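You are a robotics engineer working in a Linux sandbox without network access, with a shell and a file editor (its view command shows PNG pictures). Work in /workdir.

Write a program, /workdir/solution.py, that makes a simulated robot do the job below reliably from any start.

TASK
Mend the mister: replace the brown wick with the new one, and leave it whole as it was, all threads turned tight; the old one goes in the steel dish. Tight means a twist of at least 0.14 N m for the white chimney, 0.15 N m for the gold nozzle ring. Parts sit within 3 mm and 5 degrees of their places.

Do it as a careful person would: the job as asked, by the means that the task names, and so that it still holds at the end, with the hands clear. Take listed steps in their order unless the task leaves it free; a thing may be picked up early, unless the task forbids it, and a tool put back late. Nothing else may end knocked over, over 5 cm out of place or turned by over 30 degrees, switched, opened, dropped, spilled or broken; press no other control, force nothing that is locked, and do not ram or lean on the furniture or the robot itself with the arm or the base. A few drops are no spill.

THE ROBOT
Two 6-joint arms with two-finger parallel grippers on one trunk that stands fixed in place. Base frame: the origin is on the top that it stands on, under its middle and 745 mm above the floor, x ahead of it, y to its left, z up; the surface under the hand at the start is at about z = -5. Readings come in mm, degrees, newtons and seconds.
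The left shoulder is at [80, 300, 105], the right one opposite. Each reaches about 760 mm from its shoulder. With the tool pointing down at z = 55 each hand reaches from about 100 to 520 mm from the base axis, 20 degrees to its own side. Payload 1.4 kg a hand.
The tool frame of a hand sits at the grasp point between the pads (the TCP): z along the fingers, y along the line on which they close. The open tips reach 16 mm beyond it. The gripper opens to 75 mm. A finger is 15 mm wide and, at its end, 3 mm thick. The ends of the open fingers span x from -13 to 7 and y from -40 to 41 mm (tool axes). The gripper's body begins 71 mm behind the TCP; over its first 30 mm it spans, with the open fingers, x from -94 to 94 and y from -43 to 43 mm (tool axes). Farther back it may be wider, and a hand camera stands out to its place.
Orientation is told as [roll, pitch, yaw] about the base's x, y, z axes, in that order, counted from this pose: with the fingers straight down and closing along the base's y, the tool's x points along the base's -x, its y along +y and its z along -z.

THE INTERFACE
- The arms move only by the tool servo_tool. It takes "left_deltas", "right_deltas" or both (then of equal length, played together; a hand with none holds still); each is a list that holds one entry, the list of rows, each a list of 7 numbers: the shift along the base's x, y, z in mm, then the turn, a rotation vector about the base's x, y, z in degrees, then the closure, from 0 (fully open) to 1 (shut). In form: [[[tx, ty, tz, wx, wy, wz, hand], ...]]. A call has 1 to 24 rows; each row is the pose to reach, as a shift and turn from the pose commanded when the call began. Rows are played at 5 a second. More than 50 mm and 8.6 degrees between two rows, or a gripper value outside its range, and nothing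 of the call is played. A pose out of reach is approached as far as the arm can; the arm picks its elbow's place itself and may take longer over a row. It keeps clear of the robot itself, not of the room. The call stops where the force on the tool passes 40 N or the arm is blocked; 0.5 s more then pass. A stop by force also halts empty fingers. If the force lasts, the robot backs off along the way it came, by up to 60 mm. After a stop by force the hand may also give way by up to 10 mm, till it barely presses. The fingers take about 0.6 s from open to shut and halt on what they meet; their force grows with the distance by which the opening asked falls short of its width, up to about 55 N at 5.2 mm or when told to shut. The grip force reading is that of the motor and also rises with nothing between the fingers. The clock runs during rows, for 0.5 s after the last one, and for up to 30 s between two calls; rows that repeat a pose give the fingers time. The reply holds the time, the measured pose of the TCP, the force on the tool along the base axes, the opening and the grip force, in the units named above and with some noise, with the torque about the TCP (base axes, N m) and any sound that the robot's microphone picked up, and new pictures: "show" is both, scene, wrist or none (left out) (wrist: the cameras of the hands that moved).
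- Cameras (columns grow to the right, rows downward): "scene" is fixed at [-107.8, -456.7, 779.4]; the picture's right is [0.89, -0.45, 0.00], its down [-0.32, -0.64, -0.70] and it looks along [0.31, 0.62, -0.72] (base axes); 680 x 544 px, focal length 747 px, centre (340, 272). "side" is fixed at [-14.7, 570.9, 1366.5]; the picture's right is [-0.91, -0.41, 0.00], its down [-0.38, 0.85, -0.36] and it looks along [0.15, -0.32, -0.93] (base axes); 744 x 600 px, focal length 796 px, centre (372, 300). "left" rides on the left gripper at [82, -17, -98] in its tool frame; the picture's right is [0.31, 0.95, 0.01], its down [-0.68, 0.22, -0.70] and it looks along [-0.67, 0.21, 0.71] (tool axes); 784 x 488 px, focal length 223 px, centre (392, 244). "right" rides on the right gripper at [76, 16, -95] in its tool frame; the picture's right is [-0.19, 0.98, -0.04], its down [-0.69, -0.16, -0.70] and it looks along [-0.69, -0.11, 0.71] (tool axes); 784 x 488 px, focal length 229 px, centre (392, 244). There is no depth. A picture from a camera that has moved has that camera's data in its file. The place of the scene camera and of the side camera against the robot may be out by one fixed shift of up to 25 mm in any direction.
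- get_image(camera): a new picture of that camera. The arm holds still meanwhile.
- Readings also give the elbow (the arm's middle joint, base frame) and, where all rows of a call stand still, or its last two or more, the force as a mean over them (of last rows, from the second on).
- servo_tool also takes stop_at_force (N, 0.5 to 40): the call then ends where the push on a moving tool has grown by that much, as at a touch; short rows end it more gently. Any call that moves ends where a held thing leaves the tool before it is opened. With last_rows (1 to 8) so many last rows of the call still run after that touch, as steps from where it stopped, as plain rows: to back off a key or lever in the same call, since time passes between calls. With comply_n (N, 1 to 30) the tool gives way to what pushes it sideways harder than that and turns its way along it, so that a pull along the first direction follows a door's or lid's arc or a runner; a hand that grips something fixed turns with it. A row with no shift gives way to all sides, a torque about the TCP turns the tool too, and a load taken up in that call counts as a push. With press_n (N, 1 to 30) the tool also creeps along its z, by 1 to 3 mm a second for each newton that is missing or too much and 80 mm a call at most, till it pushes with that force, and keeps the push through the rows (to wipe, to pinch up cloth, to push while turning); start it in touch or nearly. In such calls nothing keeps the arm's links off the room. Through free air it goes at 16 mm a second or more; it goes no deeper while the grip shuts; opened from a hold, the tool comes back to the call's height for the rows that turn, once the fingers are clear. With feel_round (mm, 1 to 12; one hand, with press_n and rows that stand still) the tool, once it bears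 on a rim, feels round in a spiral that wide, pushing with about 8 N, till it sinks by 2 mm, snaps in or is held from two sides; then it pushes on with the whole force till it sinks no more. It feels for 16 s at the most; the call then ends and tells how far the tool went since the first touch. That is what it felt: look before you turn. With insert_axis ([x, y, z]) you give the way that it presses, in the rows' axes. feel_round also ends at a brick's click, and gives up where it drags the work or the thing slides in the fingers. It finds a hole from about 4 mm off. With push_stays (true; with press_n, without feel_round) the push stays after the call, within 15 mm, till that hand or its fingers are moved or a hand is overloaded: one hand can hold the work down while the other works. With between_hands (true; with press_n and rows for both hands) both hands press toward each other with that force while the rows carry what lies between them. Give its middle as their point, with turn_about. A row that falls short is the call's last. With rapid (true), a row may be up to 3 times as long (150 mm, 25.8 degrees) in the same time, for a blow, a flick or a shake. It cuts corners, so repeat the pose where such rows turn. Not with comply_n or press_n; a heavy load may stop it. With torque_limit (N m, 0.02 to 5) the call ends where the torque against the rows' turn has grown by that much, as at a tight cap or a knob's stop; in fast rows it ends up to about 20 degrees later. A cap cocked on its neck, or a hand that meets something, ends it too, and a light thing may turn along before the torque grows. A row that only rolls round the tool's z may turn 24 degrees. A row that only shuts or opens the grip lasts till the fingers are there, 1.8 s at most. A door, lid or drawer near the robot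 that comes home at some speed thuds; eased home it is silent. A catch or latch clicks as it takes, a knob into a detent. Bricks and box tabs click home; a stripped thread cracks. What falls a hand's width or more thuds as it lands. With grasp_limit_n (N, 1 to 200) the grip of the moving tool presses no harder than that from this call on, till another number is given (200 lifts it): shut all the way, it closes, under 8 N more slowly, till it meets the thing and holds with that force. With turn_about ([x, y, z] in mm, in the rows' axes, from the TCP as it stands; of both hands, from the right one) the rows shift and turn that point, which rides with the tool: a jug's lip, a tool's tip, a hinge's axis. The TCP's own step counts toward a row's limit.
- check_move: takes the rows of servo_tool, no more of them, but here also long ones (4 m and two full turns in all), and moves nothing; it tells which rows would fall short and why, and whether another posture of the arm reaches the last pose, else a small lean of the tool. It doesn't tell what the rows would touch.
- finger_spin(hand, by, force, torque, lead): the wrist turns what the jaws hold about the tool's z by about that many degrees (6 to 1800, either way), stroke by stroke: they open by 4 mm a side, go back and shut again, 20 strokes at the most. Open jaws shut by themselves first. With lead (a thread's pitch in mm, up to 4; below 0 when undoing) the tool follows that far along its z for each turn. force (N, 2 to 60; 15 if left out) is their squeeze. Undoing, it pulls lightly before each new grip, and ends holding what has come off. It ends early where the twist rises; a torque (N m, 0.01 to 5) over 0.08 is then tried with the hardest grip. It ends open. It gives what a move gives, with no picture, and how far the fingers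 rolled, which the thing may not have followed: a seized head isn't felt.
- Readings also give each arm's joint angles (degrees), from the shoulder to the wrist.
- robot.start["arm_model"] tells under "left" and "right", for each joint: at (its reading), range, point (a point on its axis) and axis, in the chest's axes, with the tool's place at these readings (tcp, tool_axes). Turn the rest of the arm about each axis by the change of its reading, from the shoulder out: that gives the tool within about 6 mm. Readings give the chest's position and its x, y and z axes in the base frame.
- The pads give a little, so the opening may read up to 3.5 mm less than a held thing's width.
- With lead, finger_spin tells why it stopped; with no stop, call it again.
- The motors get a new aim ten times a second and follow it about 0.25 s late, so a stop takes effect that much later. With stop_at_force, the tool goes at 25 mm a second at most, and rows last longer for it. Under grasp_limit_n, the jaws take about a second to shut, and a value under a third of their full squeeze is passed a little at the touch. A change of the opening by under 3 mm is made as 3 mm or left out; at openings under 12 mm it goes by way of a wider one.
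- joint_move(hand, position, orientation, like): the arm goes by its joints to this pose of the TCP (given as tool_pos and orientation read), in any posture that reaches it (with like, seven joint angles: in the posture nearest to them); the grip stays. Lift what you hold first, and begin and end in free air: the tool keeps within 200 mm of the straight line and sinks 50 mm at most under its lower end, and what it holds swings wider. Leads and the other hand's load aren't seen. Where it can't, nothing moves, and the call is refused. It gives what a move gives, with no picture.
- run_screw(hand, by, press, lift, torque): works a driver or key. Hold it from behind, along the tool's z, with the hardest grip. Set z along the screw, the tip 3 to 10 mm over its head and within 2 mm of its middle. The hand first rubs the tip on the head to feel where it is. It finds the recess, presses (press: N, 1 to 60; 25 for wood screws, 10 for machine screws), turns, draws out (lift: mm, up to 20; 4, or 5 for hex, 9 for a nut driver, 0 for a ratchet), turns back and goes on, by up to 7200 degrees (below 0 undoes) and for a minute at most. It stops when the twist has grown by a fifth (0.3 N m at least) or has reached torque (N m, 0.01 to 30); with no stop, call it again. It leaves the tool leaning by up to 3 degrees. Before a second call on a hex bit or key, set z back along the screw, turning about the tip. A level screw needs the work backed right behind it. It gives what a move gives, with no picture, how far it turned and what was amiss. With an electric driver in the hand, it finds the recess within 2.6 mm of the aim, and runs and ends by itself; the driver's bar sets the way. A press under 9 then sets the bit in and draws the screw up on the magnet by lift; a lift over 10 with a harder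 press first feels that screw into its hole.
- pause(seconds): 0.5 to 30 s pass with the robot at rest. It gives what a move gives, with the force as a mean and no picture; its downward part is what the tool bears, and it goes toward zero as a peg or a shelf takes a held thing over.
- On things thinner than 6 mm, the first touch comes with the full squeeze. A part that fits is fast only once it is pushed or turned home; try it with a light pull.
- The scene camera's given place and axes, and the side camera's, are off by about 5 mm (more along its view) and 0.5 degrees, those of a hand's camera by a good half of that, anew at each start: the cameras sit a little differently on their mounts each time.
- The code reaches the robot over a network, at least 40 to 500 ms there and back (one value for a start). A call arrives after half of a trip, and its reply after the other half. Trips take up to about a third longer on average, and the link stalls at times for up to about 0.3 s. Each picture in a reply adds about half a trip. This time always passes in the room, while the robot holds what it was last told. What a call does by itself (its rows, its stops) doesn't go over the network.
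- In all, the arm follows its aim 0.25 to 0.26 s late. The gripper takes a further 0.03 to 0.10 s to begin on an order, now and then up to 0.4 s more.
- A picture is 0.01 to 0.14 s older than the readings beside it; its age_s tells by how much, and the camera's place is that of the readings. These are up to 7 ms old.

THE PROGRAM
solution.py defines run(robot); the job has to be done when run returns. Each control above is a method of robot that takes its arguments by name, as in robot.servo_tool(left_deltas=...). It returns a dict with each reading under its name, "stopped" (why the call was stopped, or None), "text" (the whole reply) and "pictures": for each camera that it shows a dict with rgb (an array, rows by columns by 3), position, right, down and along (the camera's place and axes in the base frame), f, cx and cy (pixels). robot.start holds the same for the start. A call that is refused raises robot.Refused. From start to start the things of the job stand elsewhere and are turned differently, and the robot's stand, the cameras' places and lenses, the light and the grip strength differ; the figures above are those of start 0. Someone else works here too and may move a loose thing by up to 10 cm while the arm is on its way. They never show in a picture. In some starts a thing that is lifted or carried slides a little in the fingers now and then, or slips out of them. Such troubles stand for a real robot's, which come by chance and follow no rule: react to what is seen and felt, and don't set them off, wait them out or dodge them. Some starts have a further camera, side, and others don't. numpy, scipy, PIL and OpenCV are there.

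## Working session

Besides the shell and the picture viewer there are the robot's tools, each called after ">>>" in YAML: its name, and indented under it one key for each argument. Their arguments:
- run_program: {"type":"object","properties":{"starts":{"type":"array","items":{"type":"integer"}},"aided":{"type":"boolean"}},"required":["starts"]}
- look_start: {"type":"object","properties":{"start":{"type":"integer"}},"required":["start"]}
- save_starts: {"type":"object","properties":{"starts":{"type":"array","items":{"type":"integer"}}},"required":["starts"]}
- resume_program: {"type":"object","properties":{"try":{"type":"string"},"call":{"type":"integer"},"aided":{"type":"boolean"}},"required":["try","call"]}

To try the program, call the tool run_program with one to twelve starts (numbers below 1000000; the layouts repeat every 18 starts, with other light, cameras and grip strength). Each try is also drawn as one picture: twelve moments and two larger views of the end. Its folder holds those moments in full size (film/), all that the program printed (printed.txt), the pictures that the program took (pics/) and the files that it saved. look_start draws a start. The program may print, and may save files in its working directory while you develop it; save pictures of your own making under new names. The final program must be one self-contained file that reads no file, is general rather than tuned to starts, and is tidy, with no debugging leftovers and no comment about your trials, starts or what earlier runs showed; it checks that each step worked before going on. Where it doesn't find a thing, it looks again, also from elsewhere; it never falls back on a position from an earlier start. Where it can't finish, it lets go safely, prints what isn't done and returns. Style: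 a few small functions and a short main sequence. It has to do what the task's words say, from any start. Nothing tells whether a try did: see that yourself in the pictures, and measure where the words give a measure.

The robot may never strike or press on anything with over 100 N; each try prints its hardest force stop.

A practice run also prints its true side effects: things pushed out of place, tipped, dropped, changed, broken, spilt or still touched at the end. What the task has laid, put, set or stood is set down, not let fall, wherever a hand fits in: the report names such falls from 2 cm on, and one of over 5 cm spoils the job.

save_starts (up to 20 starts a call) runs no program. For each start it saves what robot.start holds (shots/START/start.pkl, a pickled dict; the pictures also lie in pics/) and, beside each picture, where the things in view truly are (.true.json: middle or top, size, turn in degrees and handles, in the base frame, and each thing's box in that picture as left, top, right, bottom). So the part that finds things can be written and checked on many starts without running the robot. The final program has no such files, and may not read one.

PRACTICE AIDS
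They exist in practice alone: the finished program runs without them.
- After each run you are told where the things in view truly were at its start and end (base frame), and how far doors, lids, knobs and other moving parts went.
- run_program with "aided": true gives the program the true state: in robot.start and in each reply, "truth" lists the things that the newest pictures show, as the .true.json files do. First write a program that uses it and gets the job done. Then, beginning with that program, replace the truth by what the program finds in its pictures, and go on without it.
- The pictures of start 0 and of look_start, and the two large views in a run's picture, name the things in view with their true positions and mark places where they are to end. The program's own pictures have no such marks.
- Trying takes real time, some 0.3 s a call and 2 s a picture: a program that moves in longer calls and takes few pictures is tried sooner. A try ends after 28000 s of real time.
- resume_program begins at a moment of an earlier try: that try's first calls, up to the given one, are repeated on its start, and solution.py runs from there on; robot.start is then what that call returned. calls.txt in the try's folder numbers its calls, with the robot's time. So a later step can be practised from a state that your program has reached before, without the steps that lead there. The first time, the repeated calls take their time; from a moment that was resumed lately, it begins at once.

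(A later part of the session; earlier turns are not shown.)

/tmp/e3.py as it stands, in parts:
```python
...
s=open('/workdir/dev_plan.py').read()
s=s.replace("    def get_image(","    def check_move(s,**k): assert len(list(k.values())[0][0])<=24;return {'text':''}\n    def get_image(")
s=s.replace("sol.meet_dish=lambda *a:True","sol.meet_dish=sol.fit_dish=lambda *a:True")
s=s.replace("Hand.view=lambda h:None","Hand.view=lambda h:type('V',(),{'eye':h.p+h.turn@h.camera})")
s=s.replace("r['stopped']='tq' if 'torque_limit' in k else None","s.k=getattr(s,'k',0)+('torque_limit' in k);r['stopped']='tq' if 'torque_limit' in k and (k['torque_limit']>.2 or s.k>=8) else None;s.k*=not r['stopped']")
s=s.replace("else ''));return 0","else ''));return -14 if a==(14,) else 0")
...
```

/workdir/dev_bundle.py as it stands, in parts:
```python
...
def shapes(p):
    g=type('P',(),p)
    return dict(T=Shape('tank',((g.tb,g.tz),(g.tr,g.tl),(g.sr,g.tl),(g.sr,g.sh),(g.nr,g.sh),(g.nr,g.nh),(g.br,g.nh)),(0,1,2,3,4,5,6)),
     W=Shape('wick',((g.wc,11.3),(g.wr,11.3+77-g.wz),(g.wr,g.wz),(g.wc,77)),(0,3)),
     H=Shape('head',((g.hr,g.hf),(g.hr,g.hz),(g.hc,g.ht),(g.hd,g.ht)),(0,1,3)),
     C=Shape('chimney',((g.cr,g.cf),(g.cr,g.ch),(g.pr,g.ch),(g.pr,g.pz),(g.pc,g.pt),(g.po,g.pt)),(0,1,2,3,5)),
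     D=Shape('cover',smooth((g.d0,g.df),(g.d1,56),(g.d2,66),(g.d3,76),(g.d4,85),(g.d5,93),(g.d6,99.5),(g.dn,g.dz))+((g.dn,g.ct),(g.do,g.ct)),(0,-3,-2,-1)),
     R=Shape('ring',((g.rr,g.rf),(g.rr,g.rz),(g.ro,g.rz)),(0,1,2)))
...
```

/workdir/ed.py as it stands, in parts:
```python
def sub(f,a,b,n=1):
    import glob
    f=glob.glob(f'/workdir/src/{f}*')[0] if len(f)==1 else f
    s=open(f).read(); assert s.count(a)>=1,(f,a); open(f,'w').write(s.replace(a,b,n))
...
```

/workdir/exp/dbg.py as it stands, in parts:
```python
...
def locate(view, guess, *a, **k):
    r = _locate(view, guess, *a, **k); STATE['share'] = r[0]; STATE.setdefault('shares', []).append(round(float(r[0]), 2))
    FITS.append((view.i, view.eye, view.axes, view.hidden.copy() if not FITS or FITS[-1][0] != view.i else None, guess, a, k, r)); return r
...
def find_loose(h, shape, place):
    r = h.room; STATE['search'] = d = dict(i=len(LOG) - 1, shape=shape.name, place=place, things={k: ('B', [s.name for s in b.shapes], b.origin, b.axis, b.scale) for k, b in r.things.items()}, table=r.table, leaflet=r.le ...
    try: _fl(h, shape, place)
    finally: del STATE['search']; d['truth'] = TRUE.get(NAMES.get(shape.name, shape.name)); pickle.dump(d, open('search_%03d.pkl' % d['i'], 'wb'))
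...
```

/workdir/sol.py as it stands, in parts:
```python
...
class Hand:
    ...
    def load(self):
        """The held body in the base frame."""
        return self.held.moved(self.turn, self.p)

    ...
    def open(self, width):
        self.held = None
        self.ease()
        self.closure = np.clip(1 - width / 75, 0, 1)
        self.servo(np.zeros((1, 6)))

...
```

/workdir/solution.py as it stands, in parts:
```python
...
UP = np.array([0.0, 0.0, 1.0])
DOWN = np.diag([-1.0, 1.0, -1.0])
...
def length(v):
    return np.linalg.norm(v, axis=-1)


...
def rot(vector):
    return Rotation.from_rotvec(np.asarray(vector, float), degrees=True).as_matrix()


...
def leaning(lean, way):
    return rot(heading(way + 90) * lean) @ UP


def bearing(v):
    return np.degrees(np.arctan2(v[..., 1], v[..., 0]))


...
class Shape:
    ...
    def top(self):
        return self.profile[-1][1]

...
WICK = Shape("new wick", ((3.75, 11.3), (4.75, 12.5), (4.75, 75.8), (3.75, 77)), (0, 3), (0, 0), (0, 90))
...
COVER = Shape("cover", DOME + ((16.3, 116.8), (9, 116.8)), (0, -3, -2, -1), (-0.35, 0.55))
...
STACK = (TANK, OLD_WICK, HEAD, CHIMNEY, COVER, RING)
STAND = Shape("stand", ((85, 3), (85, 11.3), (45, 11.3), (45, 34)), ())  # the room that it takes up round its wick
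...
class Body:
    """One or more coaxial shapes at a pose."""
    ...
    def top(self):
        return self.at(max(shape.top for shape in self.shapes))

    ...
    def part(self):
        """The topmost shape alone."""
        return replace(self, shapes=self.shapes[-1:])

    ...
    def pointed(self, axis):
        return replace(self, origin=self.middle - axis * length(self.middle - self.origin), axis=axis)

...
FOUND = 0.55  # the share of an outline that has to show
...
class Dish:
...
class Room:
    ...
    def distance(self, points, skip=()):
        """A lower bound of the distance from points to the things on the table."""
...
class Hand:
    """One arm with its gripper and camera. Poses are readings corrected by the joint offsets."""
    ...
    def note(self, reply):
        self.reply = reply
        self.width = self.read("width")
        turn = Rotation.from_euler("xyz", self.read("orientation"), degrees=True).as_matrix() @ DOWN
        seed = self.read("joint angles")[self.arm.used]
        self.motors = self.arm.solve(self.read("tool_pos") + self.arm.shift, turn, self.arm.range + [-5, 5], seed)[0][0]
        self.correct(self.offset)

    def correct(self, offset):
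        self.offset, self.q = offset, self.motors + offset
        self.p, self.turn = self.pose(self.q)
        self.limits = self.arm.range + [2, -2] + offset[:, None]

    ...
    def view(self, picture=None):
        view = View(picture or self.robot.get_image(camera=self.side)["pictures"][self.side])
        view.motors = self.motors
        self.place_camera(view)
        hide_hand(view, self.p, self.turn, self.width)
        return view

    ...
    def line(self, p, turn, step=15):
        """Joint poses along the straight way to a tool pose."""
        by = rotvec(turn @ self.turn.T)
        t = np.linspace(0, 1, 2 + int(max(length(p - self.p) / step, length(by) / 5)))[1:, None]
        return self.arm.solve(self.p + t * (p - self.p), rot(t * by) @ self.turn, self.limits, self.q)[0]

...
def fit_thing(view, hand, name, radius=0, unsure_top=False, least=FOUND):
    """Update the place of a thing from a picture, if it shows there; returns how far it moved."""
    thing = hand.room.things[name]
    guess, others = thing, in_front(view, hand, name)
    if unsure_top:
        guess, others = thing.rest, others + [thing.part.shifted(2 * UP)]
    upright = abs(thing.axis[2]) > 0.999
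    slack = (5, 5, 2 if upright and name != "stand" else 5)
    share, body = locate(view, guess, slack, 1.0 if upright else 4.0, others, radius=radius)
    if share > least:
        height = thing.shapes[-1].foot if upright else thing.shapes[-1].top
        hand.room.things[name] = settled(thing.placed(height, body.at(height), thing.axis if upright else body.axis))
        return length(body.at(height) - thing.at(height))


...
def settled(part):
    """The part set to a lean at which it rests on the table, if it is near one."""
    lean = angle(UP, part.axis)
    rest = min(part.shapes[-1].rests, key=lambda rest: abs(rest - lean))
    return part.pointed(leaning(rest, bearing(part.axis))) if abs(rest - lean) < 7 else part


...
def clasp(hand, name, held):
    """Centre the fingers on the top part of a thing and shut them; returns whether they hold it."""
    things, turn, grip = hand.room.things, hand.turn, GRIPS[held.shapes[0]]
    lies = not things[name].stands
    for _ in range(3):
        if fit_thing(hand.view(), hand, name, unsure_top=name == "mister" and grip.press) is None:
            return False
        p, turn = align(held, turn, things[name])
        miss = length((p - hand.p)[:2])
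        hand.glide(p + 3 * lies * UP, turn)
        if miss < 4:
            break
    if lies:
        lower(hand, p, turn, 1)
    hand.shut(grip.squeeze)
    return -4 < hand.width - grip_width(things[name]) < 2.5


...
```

```bash
cd /workdir && cat src/c_vision.py; cat dv.py; ls runs/057_start20 | head -20; ls runs/057_start20/pics | tail -8
```

```text
# ---------------------------------------------------------------- pictures and outline fitting

CELL = 3.0
FOUND = 0.55  # the share of an outline that has to show


class View:
    """A picture with its camera. Pixels marked in `hidden` are left out of every fit."""

    def __init__(self, picture):
        self.rgb = np.asarray(picture["rgb"], np.float32)
        self.eye = np.array(picture["position"], float)
        self.axes = np.array([picture[k] for k in ("right", "down", "along")], float)
        self.f, self.centre = picture["f"], np.array([picture["cx"], picture["cy"]]) - 0.5
        self.tone = cv2.GaussianBlur(np.log(self.rgb + 25), (0, 0), 0.6)
        self.hidden = np.zeros(self.rgb.shape[:2], np.uint8)
        self.maps = {}

    def project(self, points):
        d = (points - self.eye) @ self.axes.T
        return self.centre + self.f * d[..., :2] / np.maximum(d[..., 2:], 1e-3)

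    def ground(self, uv, z):
        """Where the rays through pixels meet the level z."""
        uv = (np.asarray(uv, float) - self.centre) / self.f
        ray = uv @ self.axes[:2] + self.axes[2]
        return self.eye + ray * (z - self.eye[2]) / np.minimum(ray[..., 2:], -1e-3)

    def normals(self, points, tangents):
        t = unit(self.project(points + 0.05 * tangents) - self.project(points))
        return np.stack([t[..., 1], -t[..., 0]], -1)

    def read(self, image, uv):
        """Nearest pixel values, and whether each pixel is in sight."""
        h, w = self.hidden.shape
        u, v = np.moveaxis(np.clip(uv + 0.5, 0, [w - 1, h - 1]).astype(np.int32), -1, 0)
        return image[v, u], (u > 2) & (u < w - 3) & (v > 2) & (v < h - 3) & (self.hidden[v, u] == 0)

    def hide(self, points, grow=2):
        """Mark the convex hull of points as hidden."""
        points = points[(points - self.eye) @ self.axes[2] > 5]
        if len(points) > 2:
            hull = cv2.convexHull(np.clip(self.project(points), -9000, 9000).round().astype(np.int32))
            cv2.fillConvexPoly(self.hidden, hull, 1)
            cv2.polylines(self.hidden, [hull], True, 1, 2 * grow + 1)

    def hide_balls(self, balls):
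        for *centre, radius in balls:
            self.hide(centre + radius * unit(grid(*[(-1, 0, 1)] * 3)))

    def overhead(self, z, steep=0.0):
        """The picture laid flat on level z, CELL mm to a pixel. Rays that fall by less than `steep` are left out."""
        top = View({"rgb": np.zeros((500, 500, 3)), "position": [150, 0, z + 1e5], "right": [1, 0, 0],
                    "down": [0, -1, 0], "along": -UP, "f": 1e5 / CELL, "cx": 250, "cy": 250})
        cells = top.ground(grid(np.arange(500), np.arange(500))[:, ::-1], z).reshape(500, 500, 3)
        uv, soft = self.project(cells), cv2.GaussianBlur(self.tone, (0, 0), 0.7)
        top.tone = cv2.remap(soft, np.float32(np.clip(uv, -9, 9000)), None, cv2.INTER_LINEAR,
                             borderMode=cv2.BORDER_REPLICATE)
        top.hidden = np.uint8(~self.read(self.hidden, uv)[1] | (unit(self.eye - cells)[..., 2] < steep))
        return top

    @cached_property
    def colours(self):
        """Darkness and warmth, blurred."""
        tone = cv2.GaussianBlur(self.tone, (0, 0), 5)
        return np.dstack([-tone.mean(2), 1.5 * (tone[..., 0] - tone[..., 2])])

    def off_colour(self, body):
        """How far the colour of a part, against that of the table round it, is from what it should be (1: too far)."""
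        shape = body.shapes[-1]
        heights = np.linspace(shape.foot, shape.top, 14)[2:-1]
        radii = 0.8 * body.scale * shape.radius_at(heights)
        out = unit(np.cross(np.cross(body.axis, self.eye - body.middle), body.axis))
        table = body.middle * [1, 1, 0] + heading(np.arange(0, 1080, 10)) * np.linspace(70, 130, 108)[:, None]
        flank = body.at(heights[:, None]) + np.outer(radii, out)
        tones = [self.read(self.tone, self.project(points)) for points in (flank, table)]
        if min(seen.sum() for _, seen in tones) < 3:
            return 0.0
        tint = np.subtract(*(np.median(tone[seen], 0) for tone, seen in tones))
        return length(([tint.mean(), tint[0] - tint[2]] - np.array(shape.tint)) / [0.6, 0.22 + 0.25 * shape.tint[1]])

    def edge_map(self, blur):
        """Edge strength (0 to 1) along the doubled angle of the gradient."""
        if blur not in self.maps:
            gx, gy = (cv2.Sobel(self.tone, cv2.CV_32F, *d, scale=1 / 8) for d in ((1, 0), (0, 1)))
            xx, yy, xy = (gx * gx).sum(2), (gy * gy).sum(2), (gx * gy).sum(2)
            floor = 4 * np.median((xx + yy)[self.hidden == 0][::7].tolist() + [0]) + 0.03 ** 2
            field = np.dstack([xx - yy, 2 * xy]) / (xx + yy + floor)[..., None]
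            self.maps[blur] = cv2.GaussianBlur(field, (0, 0), blur)
        return self.maps[blur]

    def match(self, uv, normals, blur):
        """Mean agreement of the picture's edges with sets of outline pixels (last axis but one)."""
        field, seen = self.read(self.edge_map(blur), uv)
        nx, ny = normals[..., 0], normals[..., 1]
        agree = field[..., 0] * (nx * nx - ny * ny) + field[..., 1] * 2 * nx * ny
        return (agree * seen).sum(-1) / np.maximum(seen.sum(-1), 0.6 * seen.shape[-1])

    def snap(self, uv, normals, reach, brighter=False):
        """Distance along each normal to the best edge within reach, and its strength."""
        t = np.arange(-reach - 1, reach + 1.01, 0.5)
        line = uv[:, None] + t[:, None] * normals[:, None]
        beside = (normals[:, ::-1] * [-1, 1])[:, None]
        values = sum(cv2.remap(self.tone, (line + k * beside).astype(np.float32), None, cv2.INTER_CUBIC,
                               borderMode=cv2.BORDER_REPLICATE) for k in (-1, 0, 1)) / 3
        slope = values[:, 2:] - values[:, :-2]
        g = np.maximum(slope.mean(2), 0) * 1.7 if brighter else np.linalg.norm(slope, axis=2)
        peak = (g[:, 1:-1] >= g[:, :-2]) & (g[:, 1:-1] > g[:, 2:])
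        k = (peak * np.sqrt(g[:, 1:-1]) * np.exp(-0.5 * (t[2:-2] / reach) ** 2)).argmax(1)
        i = np.arange(len(uv))
        a, b, c = g[i, k], g[i, k + 1], g[i, k + 2]
        return t[k + 2] + 0.25 * np.clip((a - c) / np.minimum(a - 2 * b + c, -1e-9), -1, 1), b * peak[i, k]

    def outline(self, body, others=(), gap=2.5):
        """Outline points, about gap pixels apart, that neither the body nor the others hide, with normals."""
        points, tangents = body.outline(self.eye)
        keep = np.unique(np.floor(self.project(points) / gap) @ [1, 1e5], return_index=True)[1]
        points, tangents = points[keep], tangents[keep]
        ray = points[:, None] + np.geomspace(1.5, 120, 26)[:, None] * unit(self.eye - points)[:, None]
        free = ~body.holds(ray).any(1)
        for other in others:
            free &= ~other.holds(ray, 1.0).any(1)
        return points[free], self.normals(points[free], tangents[free])

    def pull(self, points, normals, reach, brighter=False):
        """Per outline point in sight: pixels to its edge, weight, and pixels per mm of shift."""
        uv = self.project(points)
        seen = self.read(self.hidden, uv)[1]
        if seen.sum() < 8:
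            return np.zeros((0, 3)), np.zeros(0), np.zeros(0), np.zeros((0, 3))
        points, normals, uv = points[seen], normals[seen], uv[seen]
        miss, strength = self.snap(uv, normals, reach, brighter)
        slope = np.stack([((self.project(points + 0.1 * e) - uv) * normals).sum(1) for e in np.eye(3)], 1)
        return points, miss, np.clip((strength - 0.015) / 0.08, 0, 1), 10 * slope


def robust_step(jacobian, miss, weight, reach, prior, offset):
    """One step of reweighted least squares; `prior` rows pull `offset` towards zero."""
    step = np.zeros(jacobian.shape[1])
    for _ in range(4):
        w = weight / (1 + ((miss - jacobian @ step) / (0.15 + 0.25 * reach)) ** 2) ** 2
        info = jacobian.T * w @ jacobian + prior.T @ prior
        step = np.linalg.solve(info, jacobian.T * w @ miss - prior.T @ offset)
    return step


def refine(view, body, guess, slack, lean, others):
    """Fit a body to a picture's edges; slack (mm, per axis) and lean tie it to the guess.

    Returns the share of its outline that was found, less the strain on that tie, and the body.
    """
    prior = np.zeros((6, 6))
    prior[:3, :3], prior[3:, 3:] = slack, np.eye(3) / np.radians(lean)
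    for reach in (3, 2.5, 2, 1.5, 1.5):
        points, miss, weight, slope = view.pull(*view.outline(body, others), reach)
        if len(points) == 0:
            return 0.0, guess
        offset = prior @ np.r_[body.middle - guess.middle, np.cross(guess.axis, body.axis)]
        step = robust_step(np.c_[slope, np.cross(points - body.middle, slope)], miss, weight, reach, prior, offset)
        body = body.shifted(step[:3], np.degrees(step[3:]))
    found = (np.abs(miss) < 0.9) * np.minimum(2 * weight, 1)
    return found.sum() / max(len(found), 30) - 0.004 * offset @ offset, body


def slide(view, body, shifts, others):
    """The shift at which a body's outline matches a picture's edges best: (score, shifted body)."""
    points, normals = view.outline(body, others, 4)
    if len(points) < 9:
        return 0.0, body
    score = view.match(view.project(points + shifts[:, None]), normals, 2) * len(points) / (len(points) + 12)
    best = body.shifted(shifts[score.argmax()])
    return score.max() - (TANK not in body.shapes and view.off_colour(best) > 1), best


def likeliest(found, n):
    return [body for score, body in sorted(found, key=lambda f: -f[0])[:n] if score > 0]


def sweep(view, body, radius, others):
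    """The likeliest places for a body within radius of where it is, on its own level."""
    step = max(2.0, 2 * np.linalg.norm(body.middle - view.eye) / view.f)
    n = int(radius / (13 * step) + 0.5)
    return likeliest([slide(view, body.shifted(patch), square(6) * step, others) for patch in square(n) * 13 * step], 3)


def locate(view, guess, slack=(6, 6, 4), lean=2.0, others=(), axes=np.eye(3), radius=0):
    """Find a body near a guess, or up to radius beside it: (share of the outline found, body)."""
    tie = axes.T / np.array(slack, float)[:, None]
    fits = [(0.0, guess)]
    for start in sweep(view, guess, radius, others) if radius else [guess]:
        points, normals = view.outline(start, others, 3.5)
        if len(points) < 8:
            continue
        ray, depth = unit(start.middle - view.eye), np.linalg.norm(start.middle - view.eye)
        across = swing(view.axes[2], ray) @ view.axes[:2].T * 1.5 * depth / view.f
        n = min(int(2 * max(slack) / np.linalg.norm(across[:, 0])) + 1, 9)
        shifts = grid(*[np.arange(-n, n + 1)] * 2) @ across.T
        moves = view.project(start.middle + shifts) - view.project(start.middle)
        leans = np.linspace(-1.5, 1.5, 1 + 2 * int(lean / 2)) * lean * (lean >= 2)
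        tries = []
        for by in grid(leans, leans) @ swing(UP, start.axis)[:, :2].T:
            for along in np.arange(-2, 3) * min(slack):
                uv = view.project((points - start.middle) @ rot(by).T + start.middle + along * ray)
                score = view.match(uv + moves[:, None], normals, 1.2)
                score -= 0.004 * (((shifts + along * ray) @ tie.T) ** 2).sum(1) + 0.004 * by @ by / lean ** 2
                tries.append((score.max(), start.shifted(shifts[score.argmax()] + along * ray, by)))
        fits += [refine(view, body, start, tie, lean, others) for _, body in sorted(tries, key=lambda t: -t[0])[:5]]
    return max(fits, key=lambda f: f[0])


def finger_outline(width):
    points, tangents = [], []
    for side in (1, -1):
        corners = (FINGER + [0, width / 2, 0]) * [1, side, 1]
        for a, b, n in zip(corners, corners[1:], (12, 4, 2, 10, 10)):
            points.append(a + (b - a) * np.linspace(0, 1, n + 2)[1:-1, None])
            tangents.append(np.tile(side * unit(b - a), (n, 1)))
    return np.vstack(points), np.vstack(tangents)


def mount_error(view, tool, turn, width):
    """How far a hand camera sits from its given place (tool axes), from its open fingers."""
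    points, tangents = finger_outline(width)
    points, tangents = points @ turn.T + tool, tangents @ turn.T
    normals = view.normals(points, tangents)
    shifts = grid(*[np.arange(-9, 9.1, 1.5)] * 3)
    uv = view.project(points + shifts[:, None])
    grey = view.tone.mean(2)
    contrast = view.read(grey, uv + 2 * normals)[0] - view.read(grey, uv - 2 * normals)[0]
    shift = shifts[np.minimum(contrast, 0.4).mean(1).argmax()]
    for reach in (4, 3, 2, 1.5):
        _, miss, weight, slope = view.pull(points + shift, normals, reach, brighter=True)
        shift = shift + robust_step(slope, miss, weight, reach, np.eye(3) / 8, shift / 8)
    return -shift @ turn


def hide_hand(view, tool, turn, width):
    back = [[-27, 6.7, -13], [-27, 0, -13], [6.8, 0, -13]]
    tip = np.vstack([FINGER[1:5], [[-5.7, 2.3, 14.9]], back])
    root = np.vstack([FINGER[4:5], back, grid([-70, 8], [0, 30], [-56])])
    for piece in (tip, root):
        for side in (1, -1):
            view.hide((piece + [0, width / 2, 0]) * [1, side, 1] @ turn.T + tool)
    view.hide(grid([-90, -5], [-48, 48], [-62, -130]) @ turn.T + tool)


"""Load a debug run: LOG, FITS; helpers to rebuild views and draw fits."""
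from viz import *
from sol import *
import sys
SH={s.name:s for s in STACK+(STAND,WICK)};SH['wick']=WICK
def unplain(x):
    if isinstance(x,(list,tuple)) and len(x)==5 and isinstance(x[0],str) and x[0]=='B': return Body(tuple(SH[n] for n in x[1]),*x[2:])
    if isinstance(x,(list,tuple)): return [unplain(y) for y in x]
    if isinstance(x,dict): return {a:unplain(b) for a,b in x.items()}
    return x
class Run:
    def __init__(s,run):
        import glob
        s.dir=run if '/' in run else glob.glob(f'/workdir/runs/{run}*')[0];s.LOG,F=pickle.load(open(s.dir+'/log.pkl','rb'));s.FITS=unplain(F)
    def pic(s,i,cam=None):
        P=s.LOG[i][2]['pictures'];c=dict(P[cam] if cam else list(P.values())[0]);c['rgb']=cv2.imdecode(c['png'],1);return c
    def view(s,i):
        F=[f for f in s.FITS if f[0]==i];v=View(s.pic(i))
        if F: v.eye,v.axes=F[0][1],F[0][2];v.hidden=cv2.imdecode(F[0][3],0)
        return v
    def truth(s,i): return {t['name']:t for t in s.LOG[i][2].get('truth',[])}
    def last(s,i,name): return next(t for j in [*range(i,len(s.LOG)),*range(i,-1,-1)] for t in s.LOG[j][2].get('truth',[]) if t['name']==name)
    def drawn(s,i,size=150,gain=1.5,last=2):
        c=s.pic(i);F=[f for f in s.FITS if f[0]==i]
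        if not F: return Image.fromarray(c['rgb']).resize((2*size,int(2*size*.62)))
        v=s.view(i);B={tuple(x.name for x in f[7][1].shapes):f[7][1] for f in F};B=list(B.values())
        uv=np.vstack([v.project(v.outline(b,[o for o in B if o is not b],5)[0]) for b in B]);uv=uv[v.read(v.hidden,uv)[1]]
        if len(uv)<3: return Image.fromarray(c['rgb']).resize((2*size,int(2*size*.62)))
        c0=(uv.min(0)+uv.max(0))/2;R=max(np.ptp(uv,axis=0).max()/2+8,45);return crop(c,(*(c0-R),*(c0+R)),size/R,[uv],gain)
if __name__=='__main__':
    r=Run(sys.argv[1]);full='f' in sys.argv[2:];I=[int(a) for a in sys.argv[2:] if a!='f']
    montage([Image.fromarray(np.clip(r.pic(i)['rgb']*1.4,0,255).astype(np.uint8)) if full else r.drawn(i) for i in I],'m1.png',min(len(I),2 if full else 5),0.75 if full and len(I)>1 else 1,I)
calls.txt
dbg.txt
film
film.png
log.pkl
pics
printed.txt
search_362.pkl
search_600.pkl
search_638.pkl
snaps.pkl
solution.py
723_left.json
723_left.png
725_left.json
725_left.png
731_left.json
731_left.png
733_left.json
733_left.png
```

```bash
cd /workdir && cat exp/dbg.py | cut -c1-220; ls exp; for r in 057_start22 057_start27 056_start26; do grep 'fit_thing cover' runs/$r/dbg.txt | awk '{printf "%s/%s ", $5,$6}'; echo; done
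```

```text
import pickle, time, traceback, os, zlib
np.set_printoptions(precision=1, suppress=True, linewidth=200)
LOG = []; TRUE = {}; OUT = []; STATE = {}
def say(*a): OUT.append('%4d %5.0f ' % (len(LOG) - 1, STATE.get('clock', 0)) + ' '.join(str(x) for x in a))
class Logged:
    def __init__(s, r): s.r = r; s.start = r.start; s.Refused = r.Refused; s.keep('start', {}, r.start)
    def keep(s, n, k, r):
        LOG.append((n, k, {a: b for a, b in r.items() if a != 'arm_model' or n == 'start'}))
        STATE['clock'] = r.get('clock', STATE.get('clock', 0))
        for t in r.get('truth', []) or []: TRUE[t['name']] = dict(t, i=len(LOG) - 1)
        odd = [l for l in r.get('text', '').split('\n') if l.strip() and not l.startswith(('left_', 'right_', 'chest', 'clock', 'left joints', 'right joints'))]
        if n == 'check_move': return
        if r.get('stopped') or any(w in ' '.join(odd) for w in ('sound', 'heard', 'thud', 'crack', 'click', 'short')): say('      !', r.get('stopped'), '|', ' '.join(odd)[:230] if not r.get('stopped') or 'sound' in ' '.j
    def __getattr__(s, n):
        def f(**k):
            r = getattr(s.r, n)(**k); s.keep(n, k, r); return r
        return f
NAMES = {'mister': 'mister tank', 'stand': 'new wick', 'old wick': 'brown wick', 'mist head': 'black mist head', 'chimney': 'white chimney', 'cover': 'wooden cover', 'nozzle ring': 'gold nozzle ring'}
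def tr(name):
    t = TRUE.get(NAMES.get(name, name))
    return '' if not t else 'T%s t%s y%s%s' % (np.array(t['centre']), t.get('tilt'), t['yaw'], '' if t['i'] == len(LOG) - 1 else ' old')
def wrap(name, after=None, before=None, owner=None):
    g = globals(); f = getattr(owner, name) if owner else g[name]
    def w(*a, **k):
        if before: say(name, before(*a, **k))
        r = f(*a, **k)
        if after: say('  ', name, after(r, *a, **k))
        return r
    setattr(owner, name, w) if owner else g.__setitem__(name, w)
FITS = []
_locate = locate
def locate(view, guess, *a, **k):
    r = _locate(view, guess, *a, **k); STATE['share'] = r[0]; STATE.setdefault('shares', []).append(round(float(r[0]), 2))
    FITS.append((view.i, view.eye, view.axes, view.hidden.copy() if not FITS or FITS[-1][0] != view.i else None, guess, a, k, r)); return r
_vi = View.__init__
def vi(s, p): _vi(s, p); s.i = len(LOG) - 1
View.__init__ = vi
def ft(h): return 'F%s Tz%.2f w%.1f' % (h.read('ft_force'), h.read('ft_torque')[2], h.width)
def mid(b, name): return replace(b, shapes=b.shapes[:1] if name == 'mister' else b.shapes[-1:]).middle
def tip(h): return h.p + h.turn @ TIP
wrap('fit_thing', lambda r, v, h, n, radius=0, **k: '%s r%d %.2f moved %s at %s %s' % (n, radius, STATE['share'], r if r is None else round(r, 1), mid(h.room.things[n], n), tr(n)))
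wrap('fit_held', lambda r, h, v: '%s %s tool %s ax %s world %s %s' % (h.held.shapes[0].name, STATE['shares'][-2:], h.held.middle, np.degrees(h.held.axis[:2]), h.load.middle, tr(h.held.shapes[0].name)))
wrap('fit_offsets', lambda r, h, looks, *a: '%d %.2f off %s at %s s %.3f misfit %.1f %s s %.3f' % (len(looks), STATE['share'], r[0], mid(r[1], 'mister'), r[1].scale, r[2], tr('mister'), TRUE.get('mister tank', {'size': [
wrap('find_leaflet', lambda r, *a: '%.2f %s %d %s' % (r[0], r[1], r[2], tr('mister leaflet')))
_fd = find_dish
def find_dish(*a): r = _fd(*a); STATE['dish'] = r; return r
wrap('allows', lambda r, h, p: 'spin ' if r else '%s %s' % (r, p[-1].round()), owner=Hand)
wrap('aim', None, lambda h, d, a: '%.1f %s' % (d, a))
wrap('ring_vote', lambda r, v, b: '%d facing %.2f d %.0f' % (100 * r, b.axis @ unit(v.eye - b.middle), length(v.eye - b.middle)))
wrap('orient_ring', lambda r, h: '%s %s' % (pose(h.room.things[RING.name]), tr(RING.name)))
wrap('shut', lambda r, h, s: ft(h) if s == 4 else 'spin ', owner=Hand)
wrap('fit_dish', lambda r, v, h, p: '%s at %s: %.2f %s %s %s %s' % (r, p, STATE['dish'][0], STATE['dish'][1].centre, STATE['dish'][1].yaw, np.array(STATE['dish'][1].size), tr('steel dish')))
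wrap('meet_stand', None, lambda h, p: p)
wrap('meet_mister', None, lambda h, v, p: p)
def freeze(x):
    if isinstance(x, Shape): return ('@S', x.name)
    if isinstance(x, (Body, Dish, Area, Room, Arm, Hand)): return ('@O', type(x).__name__, {k: freeze(v) for k, v in vars(x).items() if k not in ('robot', 'other', 'reply') and not (k == 'room')})
    if isinstance(x, (list, tuple, set)): return type(x)(freeze(y) for y in x)
    if isinstance(x, dict): return {a: freeze(b) for a, b in x.items()}
    return x
def thaw(x):
    if isinstance(x, tuple) and x and isinstance(x[0], str) and x[0] == '@S': return {s.name: s for s in STACK + (STAND, WICK)}[x[1]]
    if isinstance(x, tuple) and x and isinstance(x[0], str) and x[0] == '@O':
        o = object.__new__(globals()[x[1]]); o.__dict__.update(thaw(x[2])); return o
    if isinstance(x, (list, tuple)): return type(x)(thaw(y) for y in x)
    if isinstance(x, dict): return {a: thaw(b) for a, b in x.items()}
    return x
SNAPS = {}
def snap(step):
    def f(h, s=None):
        SNAPS[len(LOG) - 1] = (step, s and s.name, freeze([h.room, h, h.other]), LOG[-1][2] if 'clock' in LOG[-1][2] and 'left_width' in LOG[-1][2] else h.reply)
        return (s.name if s else '') + ' =========='
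    return f
for n in ('take_off', 'discard', 'put_back'): wrap(n, None, snap(n))
wrap('sits', lambda r, v, t, *sl: '%s %s %s off %s lean %.1f' % (t.shapes[-1].name, r, STATE['shares'][-2:], FITS[-1][7][1].middle - FITS[-1][4].middle, angle(FITS[-1][7][1].axis, UP)))
wrap('pull_off', lambda r, h, n: '%s %s' % (r, '%.2f dz %.1f' % (STATE['share'], FITS[-1][7][1].origin[2] - FITS[-1][4].origin[2] + 4) if n == 'mister' and GRIPS[h.held.shapes[0]].press else ''))
wrap('find_dropped', None, lambda h: 'SLIP %s at %s' % (h.held.shapes[0].name, h.load.middle))
def pose(b): return '%s t%.0f w%.0f' % (b.middle.round(), angle(b.axis, UP), bearing(b.axis))
wrap('loose_fits', lambda r, v, room, s, p, n: 'n%d at %s %s | %s' % (n, p.round(), '; '.join('%.2f %s' % (a, pose(b)) for a, b in sorted(r, key=lambda f: -f[0])[:2]), tr(s.name)) if r or n > 3 else 'spin ')
wrap('meet_part', lambda r, h, s, p: '%s %s %s' % (r, pose(h.room.things[s.name]) if r else '', tr(s.name)))
wrap('screw_down', lambda r, h: r)
wrap('set_down', None, lambda h: '')
wrap('find_again', None, lambda h, n: n)
wrap('call_in', None, lambda h: h.side)
wrap('lay_handy', None, lambda h: '')
wrap('wick_in_dish', lambda r, h: '%s %s %s' % (r, [(round(float(a), 2), round(float(h.room.dish.beyond(b)))) for a, b in STATE['warm'] if h.room.dish.beyond(b) < 10], tr('brown wick')))
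_ws = warm_spots
def warm_spots(*a): STATE['warm'] = _ws(*a); return STATE['warm']
wrap('give_up', None, lambda h: 'FAILED ' + traceback.format_exc()[-700:])
wrap('reach_for', lambda r, h, n, *a: 'q %s tilt %.0f gap %.0f' % (h.q.round(), angle(r.axis, -UP), h.clearance(h.q[None], [n], True)[0]))
wrap('clasp', lambda r, h, n, held: '%s %s miss %s' % (r, ft(h), h.in_tool(h.room.things[n]).at(GRIPS[held.shapes[0]].tips) - TIP))
wrap('spin', lambda r, h, by, *a, **k: '%d %s %s tip %s' % (by, k.get('press_n', ''), ft(h), tip(h)) if k else '')
_lower = lower
def lower(h, p, turn, *b):
    steps = []; play = h.play
    def pl(*a, **k):
        r = play(*a, **k); steps.append('%.1f(%.1f)%+.0f' % (h.p[2] - p[2], length((h.p - p)[:2]), h.read('ft_force')[2])); return r
    h.play = pl
    try: return _lower(h, p, turn, *b)
    finally: del h.play; say('   lower', ' '.join(steps))
_fl, _hr, SEARCHES = find_loose, hide_robot, []
def find_loose(h, shape, place):
    r = h.room; STATE['search'] = d = dict(i=len(LOG) - 1, shape=shape.name, place=place, things={k: ('B', [s.name for s in b.shapes], b.origin, b.axis, b.scale) for k, b in r.things.items()}, table=r.table, leaflet=r.le
    try: _fl(h, shape, place)
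    finally: del STATE['search']; d['truth'] = TRUE.get(NAMES.get(shape.name, shape.name)); pickle.dump(d, open('search_%03d.pkl' % d['i'], 'wb'))
def hide_robot(v, h, *a):
    _hr(v, h, *a)
    if 'search' in STATE:
        c = dict(LOG[-1][2]['pictures'][h.side]); c['png'] = cv2.imencode('.png', np.asarray(c.pop('rgb'), np.uint8))[1]
        STATE['search']['views'].append((len(LOG) - 1, c, v.eye, v.axes, cv2.imencode('.png', v.hidden)[1]))
    return v
_run = run
def run(robot):
    t0 = time.process_time()
    try: _run(Logged(robot)); say('END')
    except Exception: say('EXC', traceback.format_exc()[-900:])
    finally:
        open('dbg.txt', 'w').write('\n'.join(l for l in OUT if not l.endswith('spin ')) + '\n')
        for i, (n, k, r) in enumerate(LOG):
            for c in r.get('pictures', {}).values(): c['png'] = cv2.imencode('.png', np.asarray(c.pop('rgb'), np.uint8))[1]
        def plain(x):
            if isinstance(x, Body): return ('B', [s.name for s in x.shapes], x.origin, x.axis, x.scale)
            if isinstance(x, (list, tuple)): return [plain(y) for y in x]
            if isinstance(x, dict): return {a: plain(b) for a, b in x.items()}
            if isinstance(x, np.ndarray) and x.dtype == np.uint8: return cv2.imencode('.png', x)[1]
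            return x
        pickle.dump((LOG, plain(FITS)), open('log.pkl', 'wb')); pickle.dump({k: v[:3] for k, v in SNAPS.items()}, open('snaps.pkl', 'wb'))
        print([l.split('SLIP')[1][:12] for l in OUT if 'SLIP' in l], OUT[-1][-200:], 'cpu %.0f' % (time.process_time() - t0), 'pics', sum(n == 'get_image' for n, _, _ in LOG))
wrap('survey', lambda r, h: '%s %s' % (r, ' '.join('%s %s %s' % (n, h.room.things[n].middle, tr(n)) for n in ('cover', 'chimney') if n in h.room.things)))
base.py
chk.py
cover.py
dbg.py
drop.py
e1.py
e10.py
e2.py
e3.py
e4.py
e5.py
e6.py
e7.py
e8.py
e9.py
flip.py
log.py
mixed.py
moved.py
ring.py
seek.py
stuck.py
r20/0.84 r20/0.88 r20/0.87 r20/0.89 r20/0.82 r20/0.81 r20/0.88 r0/0.82 r0/0.90 
r20/0.75 r20/0.77 r20/0.82 r20/0.82 r20/0.76 r20/0.79 r20/0.77 r20/0.80 r20/0.84 r20/0.80 r20/0.79 r0/0.84 r0/0.82 
r20/0.75 r0/0.76 r0/0.78 
```

```bash
cd /workdir && python3 dv.py 057_start20 650 654 657 663 671 && cp m1.png m2.png && python3 dv.py 057_start210 678 681 685 694 700 && python3 -c "
from PIL import Image
a,b=Image.open('m2.png'),Image.open('m1.png');c=Image.new('RGB',(max(a.width,b.width),a.height+b.height));c.paste(a,(0,0));c.paste(b,(0,a.height));c.save('m3.png')"
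```

```text
(no output)
```

View /workdir/m3.png

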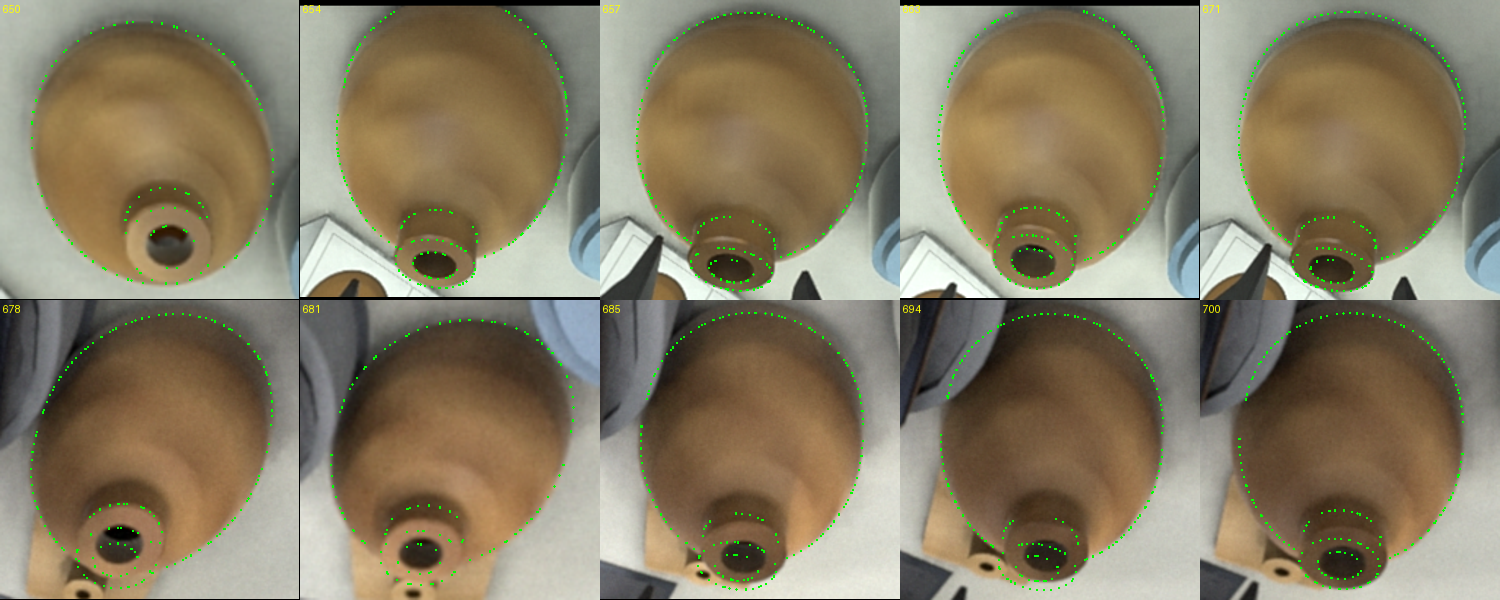

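```bash
cd /workdir && cat exp/stuck.py | cut -c1-250 | head -30; cat ed.py; cat build.py; cat exp/cover.py; grep -n "=====\|FORCED" runs/057_start20/dbg.txt runs/057_start210/dbg.txt | cut -c1-100; head -5 runs/057_start20/calls.txt | cut -c1-160; grep -l "snaps.pkl" *.py exp/*.py
```

```text
# drive the left arm against the guard near the other arm, then travel on
wrap('back_off', lambda r, h: 'q %s gap %.0f' % (h.q.round(), h.clearance(h.q[None])[0]), lambda h: 'q %s gap %.0f' % (h.q.round(), h.clearance(h.q[None])[0]), owner=Hand)
def stuck(h, shape):
    allows = Hand.allows
    for k in range(4):
        Hand.allows = lambda *a: True
        h.travel([np.array([65.3, 48.6, 34.6, 71.6, 37.2, 9.2]) + [1.0, 0, 0, 0, 0, 0] + h.offset])
        say('STUCK?', h.p)
        if k % 2: Hand.allows = allows
        else:
            def once(*a): Hand.allows = allows; return True
            Hand.allows = once
        h.look_at(h.room.dish.centre, 80, 260, [])
        say('OUT', h.p)
JOB = ((stuck, RING),); WORDS[stuck] = 'x {}'
def sub(f,a,b,n=1):
    import glob
    f=glob.glob(f'/workdir/src/{f}*')[0] if len(f)==1 else f
    s=open(f).read(); assert s.count(a)>=1,(f,a); open(f,'w').write(s.replace(a,b,n))
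def between(f,a,b,new):
    import glob
    f=glob.glob(f'/workdir/src/{f}*')[0] if len(f)==1 else f
    s=open(f).read(); i=s.index(a); j=s.index(b,i+1) if b else len(s); open(f,'w').write(s[:i]+new+s[j:])
import glob,sys
src=''.join(open(f).read() for f in sorted(glob.glob('/workdir/src/*.py'))).rstrip()+'\n'
open('/workdir/sol.py','w').write(src)
if len(sys.argv)>1:
    extra=''.join('\n\n'+open(f).read() for f in sys.argv[1:] if f!='final')
    open('/workdir/solution.py','w').write(src+extra)
SEED = 7; CHANCE = {COVER: 0.8}; REST = 0.0; ROWS = 24
JOB = ((take_off, RING), (take_off, COVER), (put_back, COVER))
WORDS = {take_off: "take off the {}", put_back: "fit the {}"}
runs/057_start20/dbg.txt:114: 354   655 FORCED new wick 5 9
runs/057_start20/dbg.txt:168: 504   855 FORCED chimney 0 1
runs/057_start20/dbg.txt:209: 598  1016 FORCED cover 3 8
runs/057_start20/dbg.txt:226: 630  1093 FORCED cover 3 13
runs/057_start210/dbg.txt:126: 379   648 FORCED mist head 15 27
runs/057_start210/dbg.txt:216: 625  1040 FORCED cover 8 25
runs/057_start210/dbg.txt:239: 661  1132 FORCED cover 12 13
1 3.9 s servo_tool
2 7.0 s servo_tool
3 15.4 s check_move
4 17.9 s servo_tool
5 18.1 s get_image
solution.py
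t8.py
exp/dbg.py
```

```bash
cd /workdir && python3 -c "
import pickle
d=pickle.load(open('runs/057_start20/search_638.pkl','rb'));print({k:(v if k not in('views',) else len(v)) for k,v in d.items() if k not in ('top','things')}.keys(), d.keys(), d['things'].keys(), d.get('dish'))
"; ls runs/057_start210/*.pkl; for r in 20 210; do grep fit_offsets runs/057_start$r/dbg.txt | tail -1 | cut -c1-150; grep -c . runs/057_start$r/calls.txt; grep call_in runs/057_start$r/dbg.txt | head -2; done; awk '$2>1105 && $2<1111' runs/057_start20/calls.txt; awk '$2>1143 && $2<1150' runs/057_start210/calls.txt
```

```text
dict_keys(['i', 'shape', 'place', 'table', 'leaflet', 'dish', 'air', 'views', 'side', 'offset', 'truth']) dict_keys(['i', 'shape', 'place', 'things', 'table', 'leaflet', 'dish', 'top', 'air', 'views', 'side', 'offset', 'truth']) dict_keys(['nozzle ring', 'mister', 'stand']) {'centre': array([748.5       ,  55.5       ,  17.97710507]), 'yaw': 162, 'size': array([150, 117])}
runs/057_start210/log.pkl
runs/057_start210/search_381.pkl
runs/057_start210/search_633.pkl
runs/057_start210/search_669.pkl
runs/057_start210/snaps.pkl
  21    50    fit_offsets 6 0.86 off [ 0.4  0.1 -0.2  1.4 -0.4  1.6] at [333.5 158.9  28.5] s 1.044 misfit 1.5 T[339. 163.  28.] t0 y-130.0 s 1.048
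685
  21    48    fit_offsets 6 0.66 off [-0.4  0.5 -0.1 -2.9 -1.   1.4] at [156.9  70.9  30.7] s 1.020 misfit 1.3 T[145.  75.  30.] t0 y-155.0 s 1.038
713
637 1105.9 s servo_tool
638 1106.2 s get_image
639 1108.0 s check_move
640 1109.9 s servo_tool
641 1110.1 s get_image
668 1144.4 s servo_tool
669 1144.5 s get_image
670 1146.2 s check_move
671 1148.8 s servo_tool
672 1149.0 s get_image
```

```bash
cd /workdir && cp -r src src_v10 && cat > mkres.py <<'E'
"""mkres.py RUN NNN -> exp/res.py: resume at the search that began after call NNN, rest of JOB from that part on"""
import pickle,sys,base64,zlib
d=pickle.load(open(f'runs/{sys.argv[1]}/search_{sys.argv[2]}.pkl','rb'));d.pop('views')
L=pickle.load(open(f'runs/{sys.argv[1]}/log.pkl','rb'))[0];st=dict(L[0][2]);st['pictures']={k:v for k,v in st['pictures'].items() if k in('left','right')};d['start']=st
open('exp/res.py','w').write(f'''import base64
D = pickle.loads(zlib.decompress(base64.b64decode({base64.b64encode(zlib.compress(pickle.dumps(d)))!r})))
for c in D['start']['pictures'].values(): c['rgb'] = cv2.imdecode(c['png'], 1)
_hi = Hand.__init__
def hi(h, robot, side, room):
    now = robot.start; robot.start = D['start']; _hi(h, robot, side, room); robot.start = now
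Hand.__init__ = hi
def explore(robot, hands):
    SH = {{s.name: s for s in STACK + (STAND, WICK)}}; r = hands[0].room; h = hands[D['side'] == 'right']
    outward = rot(UP * bearing(h.p - h.arm.base)) @ rot([0, -40, 0]) @ DOWN; h.home = h.line(np.r_[h.p[:2], 325], outward)[-1]
    reply = robot.pause(seconds=0.5)
    for x in hands: x.note(reply)
    h.correct(D['offset']); h.closure = 1 - h.width / 75
    r.things = {{k: Body(tuple(SH[n] for n in b[1]), *b[2:]) for k, b in D['things'].items()}}
    r.table = r.floor = D['table']; r.leaflet = D['leaflet']; r.dish = Dish(**D['dish']); r.top.extent = D['top']; r.air.extent = D['air']
    find_loose(h, SH[D['shape']], D['place']); return h
JOB = JOB[[i for i, (f, s) in enumerate(JOB) if s.name == D['shape']][{sys.argv[3] if len(sys.argv)>3 else -1}]:]
''')
E
python3 - <<'E'
from ed import *
sub('f','''    share, body = locate(view, guess, slack, 1.0 if upright else 4.0, others, radius=radius)
    if share > least:
''','''    share, body = locate(view, guess, slack, 1.0 if upright else 4.0, others, radius=radius)
    mistaken = length(body.middle - guess.middle) > 40 and hand.room.distance(body.middle, [name, "stand"]) <= 0
    if share > least and not mistaken:
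''')
sub('f','''    return part.pointed(leaning(rest, bearing(part.axis))) if abs(rest - lean) < 7 else part
''','''    near = abs(rest - lean) < min(7, 160 / part.shapes[-1].radius)
    return part.pointed(leaning(rest, bearing(part.axis))) if near else part
''')
sub('g','''    lies = not things[name].stands
    for _ in range(3):
        if fit_thing(hand.view(), hand, name, unsure_top=name == "mister" and grip.press) is None:
''','''    lies, least = not things[name].stands, 0.42 if name == COVER.name else FOUND
    for _ in range(3):
        if fit_thing(hand.view(), hand, name, unsure_top=name == "mister" and grip.press, least=least) is None:
''')
E
python3 mkres.py 057_start20 638 && python3 build.py exp/dbg.py exp/res.py && ls -la solution.py
```

```text
-rw-r--r-- 1 agent agent 1132239 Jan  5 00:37 solution.py
```

>>> resume_program:
  try: "057_start20"
  call: 638
  aided: true

```text
start 20: the program ran to its end; ended at 1523 s after 178 calls; force stops 0; side effects: none; picture: runs/058_start20/film.png
truly, at the start (base frame, mm): mister tank middle [339.0, 163.0, 28.0], turned -130.0 degrees; new wick middle [207.0, 206.0, 39.0], turned -117.0 degrees; wooden cover middle [339.0, 163.0, 80.0], turned -130.0 degrees; white chimney middle [339.0, 163.0, 88.0], turned -130.0 degrees; gold nozzle ring middle [339.0, 163.0, 125.0], turned -130.0 degrees; mist dish top [746.0, 62.0, 0.0], turned 162.0 degrees; mister leaflet middle [459.0, -159.0, 129.0], turned 175.0 degrees; wick stand middle [180.0, 214.0, 12.0], turned -143.0 degrees; steel dish middle [746.0, 62.0, 7.0], turned 162.0 degrees
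truly, at the end (base frame, mm): mister tank middle [338.0, 160.0, 28.0], turned -137.0 degrees; new wick middle [338.0, 160.0, 42.0], turned -139.0 degrees; wooden cover middle [338.0, 159.0, 80.0], turned -160.0 degrees; white chimney middle [338.0, 160.0, 88.0], turned -100.0 degrees; gold nozzle ring middle [338.0, 160.0, 125.0], turned -7.0 degrees; brown wick middle [763.0, 73.0, 5.0], turned -101.0 degrees; mist dish top [749.0, 61.0, 0.0], turned 162.0 degrees; mister leaflet middle [459.0, -159.0, 129.0], turned 175.0 degrees; wick stand middle [180.0, 214.0, 12.0], turned -143.0 degrees
[]  178  1522 END cpu 164 pics 25
```

```bash
cd /workdir && python3 mkres.py 057_start210 669 && python3 build.py exp/dbg.py exp/res.py
```

```text
(no output)
```

>>> resume_program:
  try: "057_start210"
  call: 669
  aided: true

```text
start 210: the program ran to its end; ended at 1705 s after 220 calls; force stops 0; side effects: none; picture: runs/059_start210/film.png
truly, at the start (base frame, mm): mister tank middle [145.0, 75.0, 30.0], turned -155.0 degrees; new wick middle [89.0, -102.0, 41.0], turned 114.0 degrees; wooden cover middle [145.0, 75.0, 82.0], turned -155.0 degrees; white chimney middle [145.0, 75.0, 89.0], turned -155.0 degrees; gold nozzle ring middle [145.0, 75.0, 126.0], turned -155.0 degrees; mist dish top [168.0, 553.0, 2.0], turned -57.0 degrees; mister leaflet middle [450.0, 201.0, 131.0], turned -97.0 degrees; steel dish middle [168.0, 553.0, 9.0], turned -57.0 degrees; wick stand middle [105.0, -120.0, 15.0], turned -81.0 degrees
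truly, at the end (base frame, mm): mister tank middle [154.0, 73.0, 30.0], turned -162.0 degrees; new wick middle [154.0, 74.0, 44.0], turned 138.0 degrees; wooden cover middle [154.0, 74.0, 82.0], turned 160.0 degrees; white chimney middle [154.0, 73.0, 89.0], turned 41.0 degrees; gold nozzle ring middle [154.0, 73.0, 126.0], turned -17.0 degrees; brown wick middle [169.0, 559.0, 7.0], turned -129.0 degrees; mist dish top [166.0, 554.0, 2.0], turned -57.0 degrees; mister leaflet middle [450.0, 201.0, 131.0], turned -97.0 degrees; wick stand middle [105.0, -120.0, 15.0], turned -81.0 degrees; steel dish middle [166.0, 554.0, 9.0], turned -57.0 degrees
[]  220  1705 END cpu 245 pics 38
```

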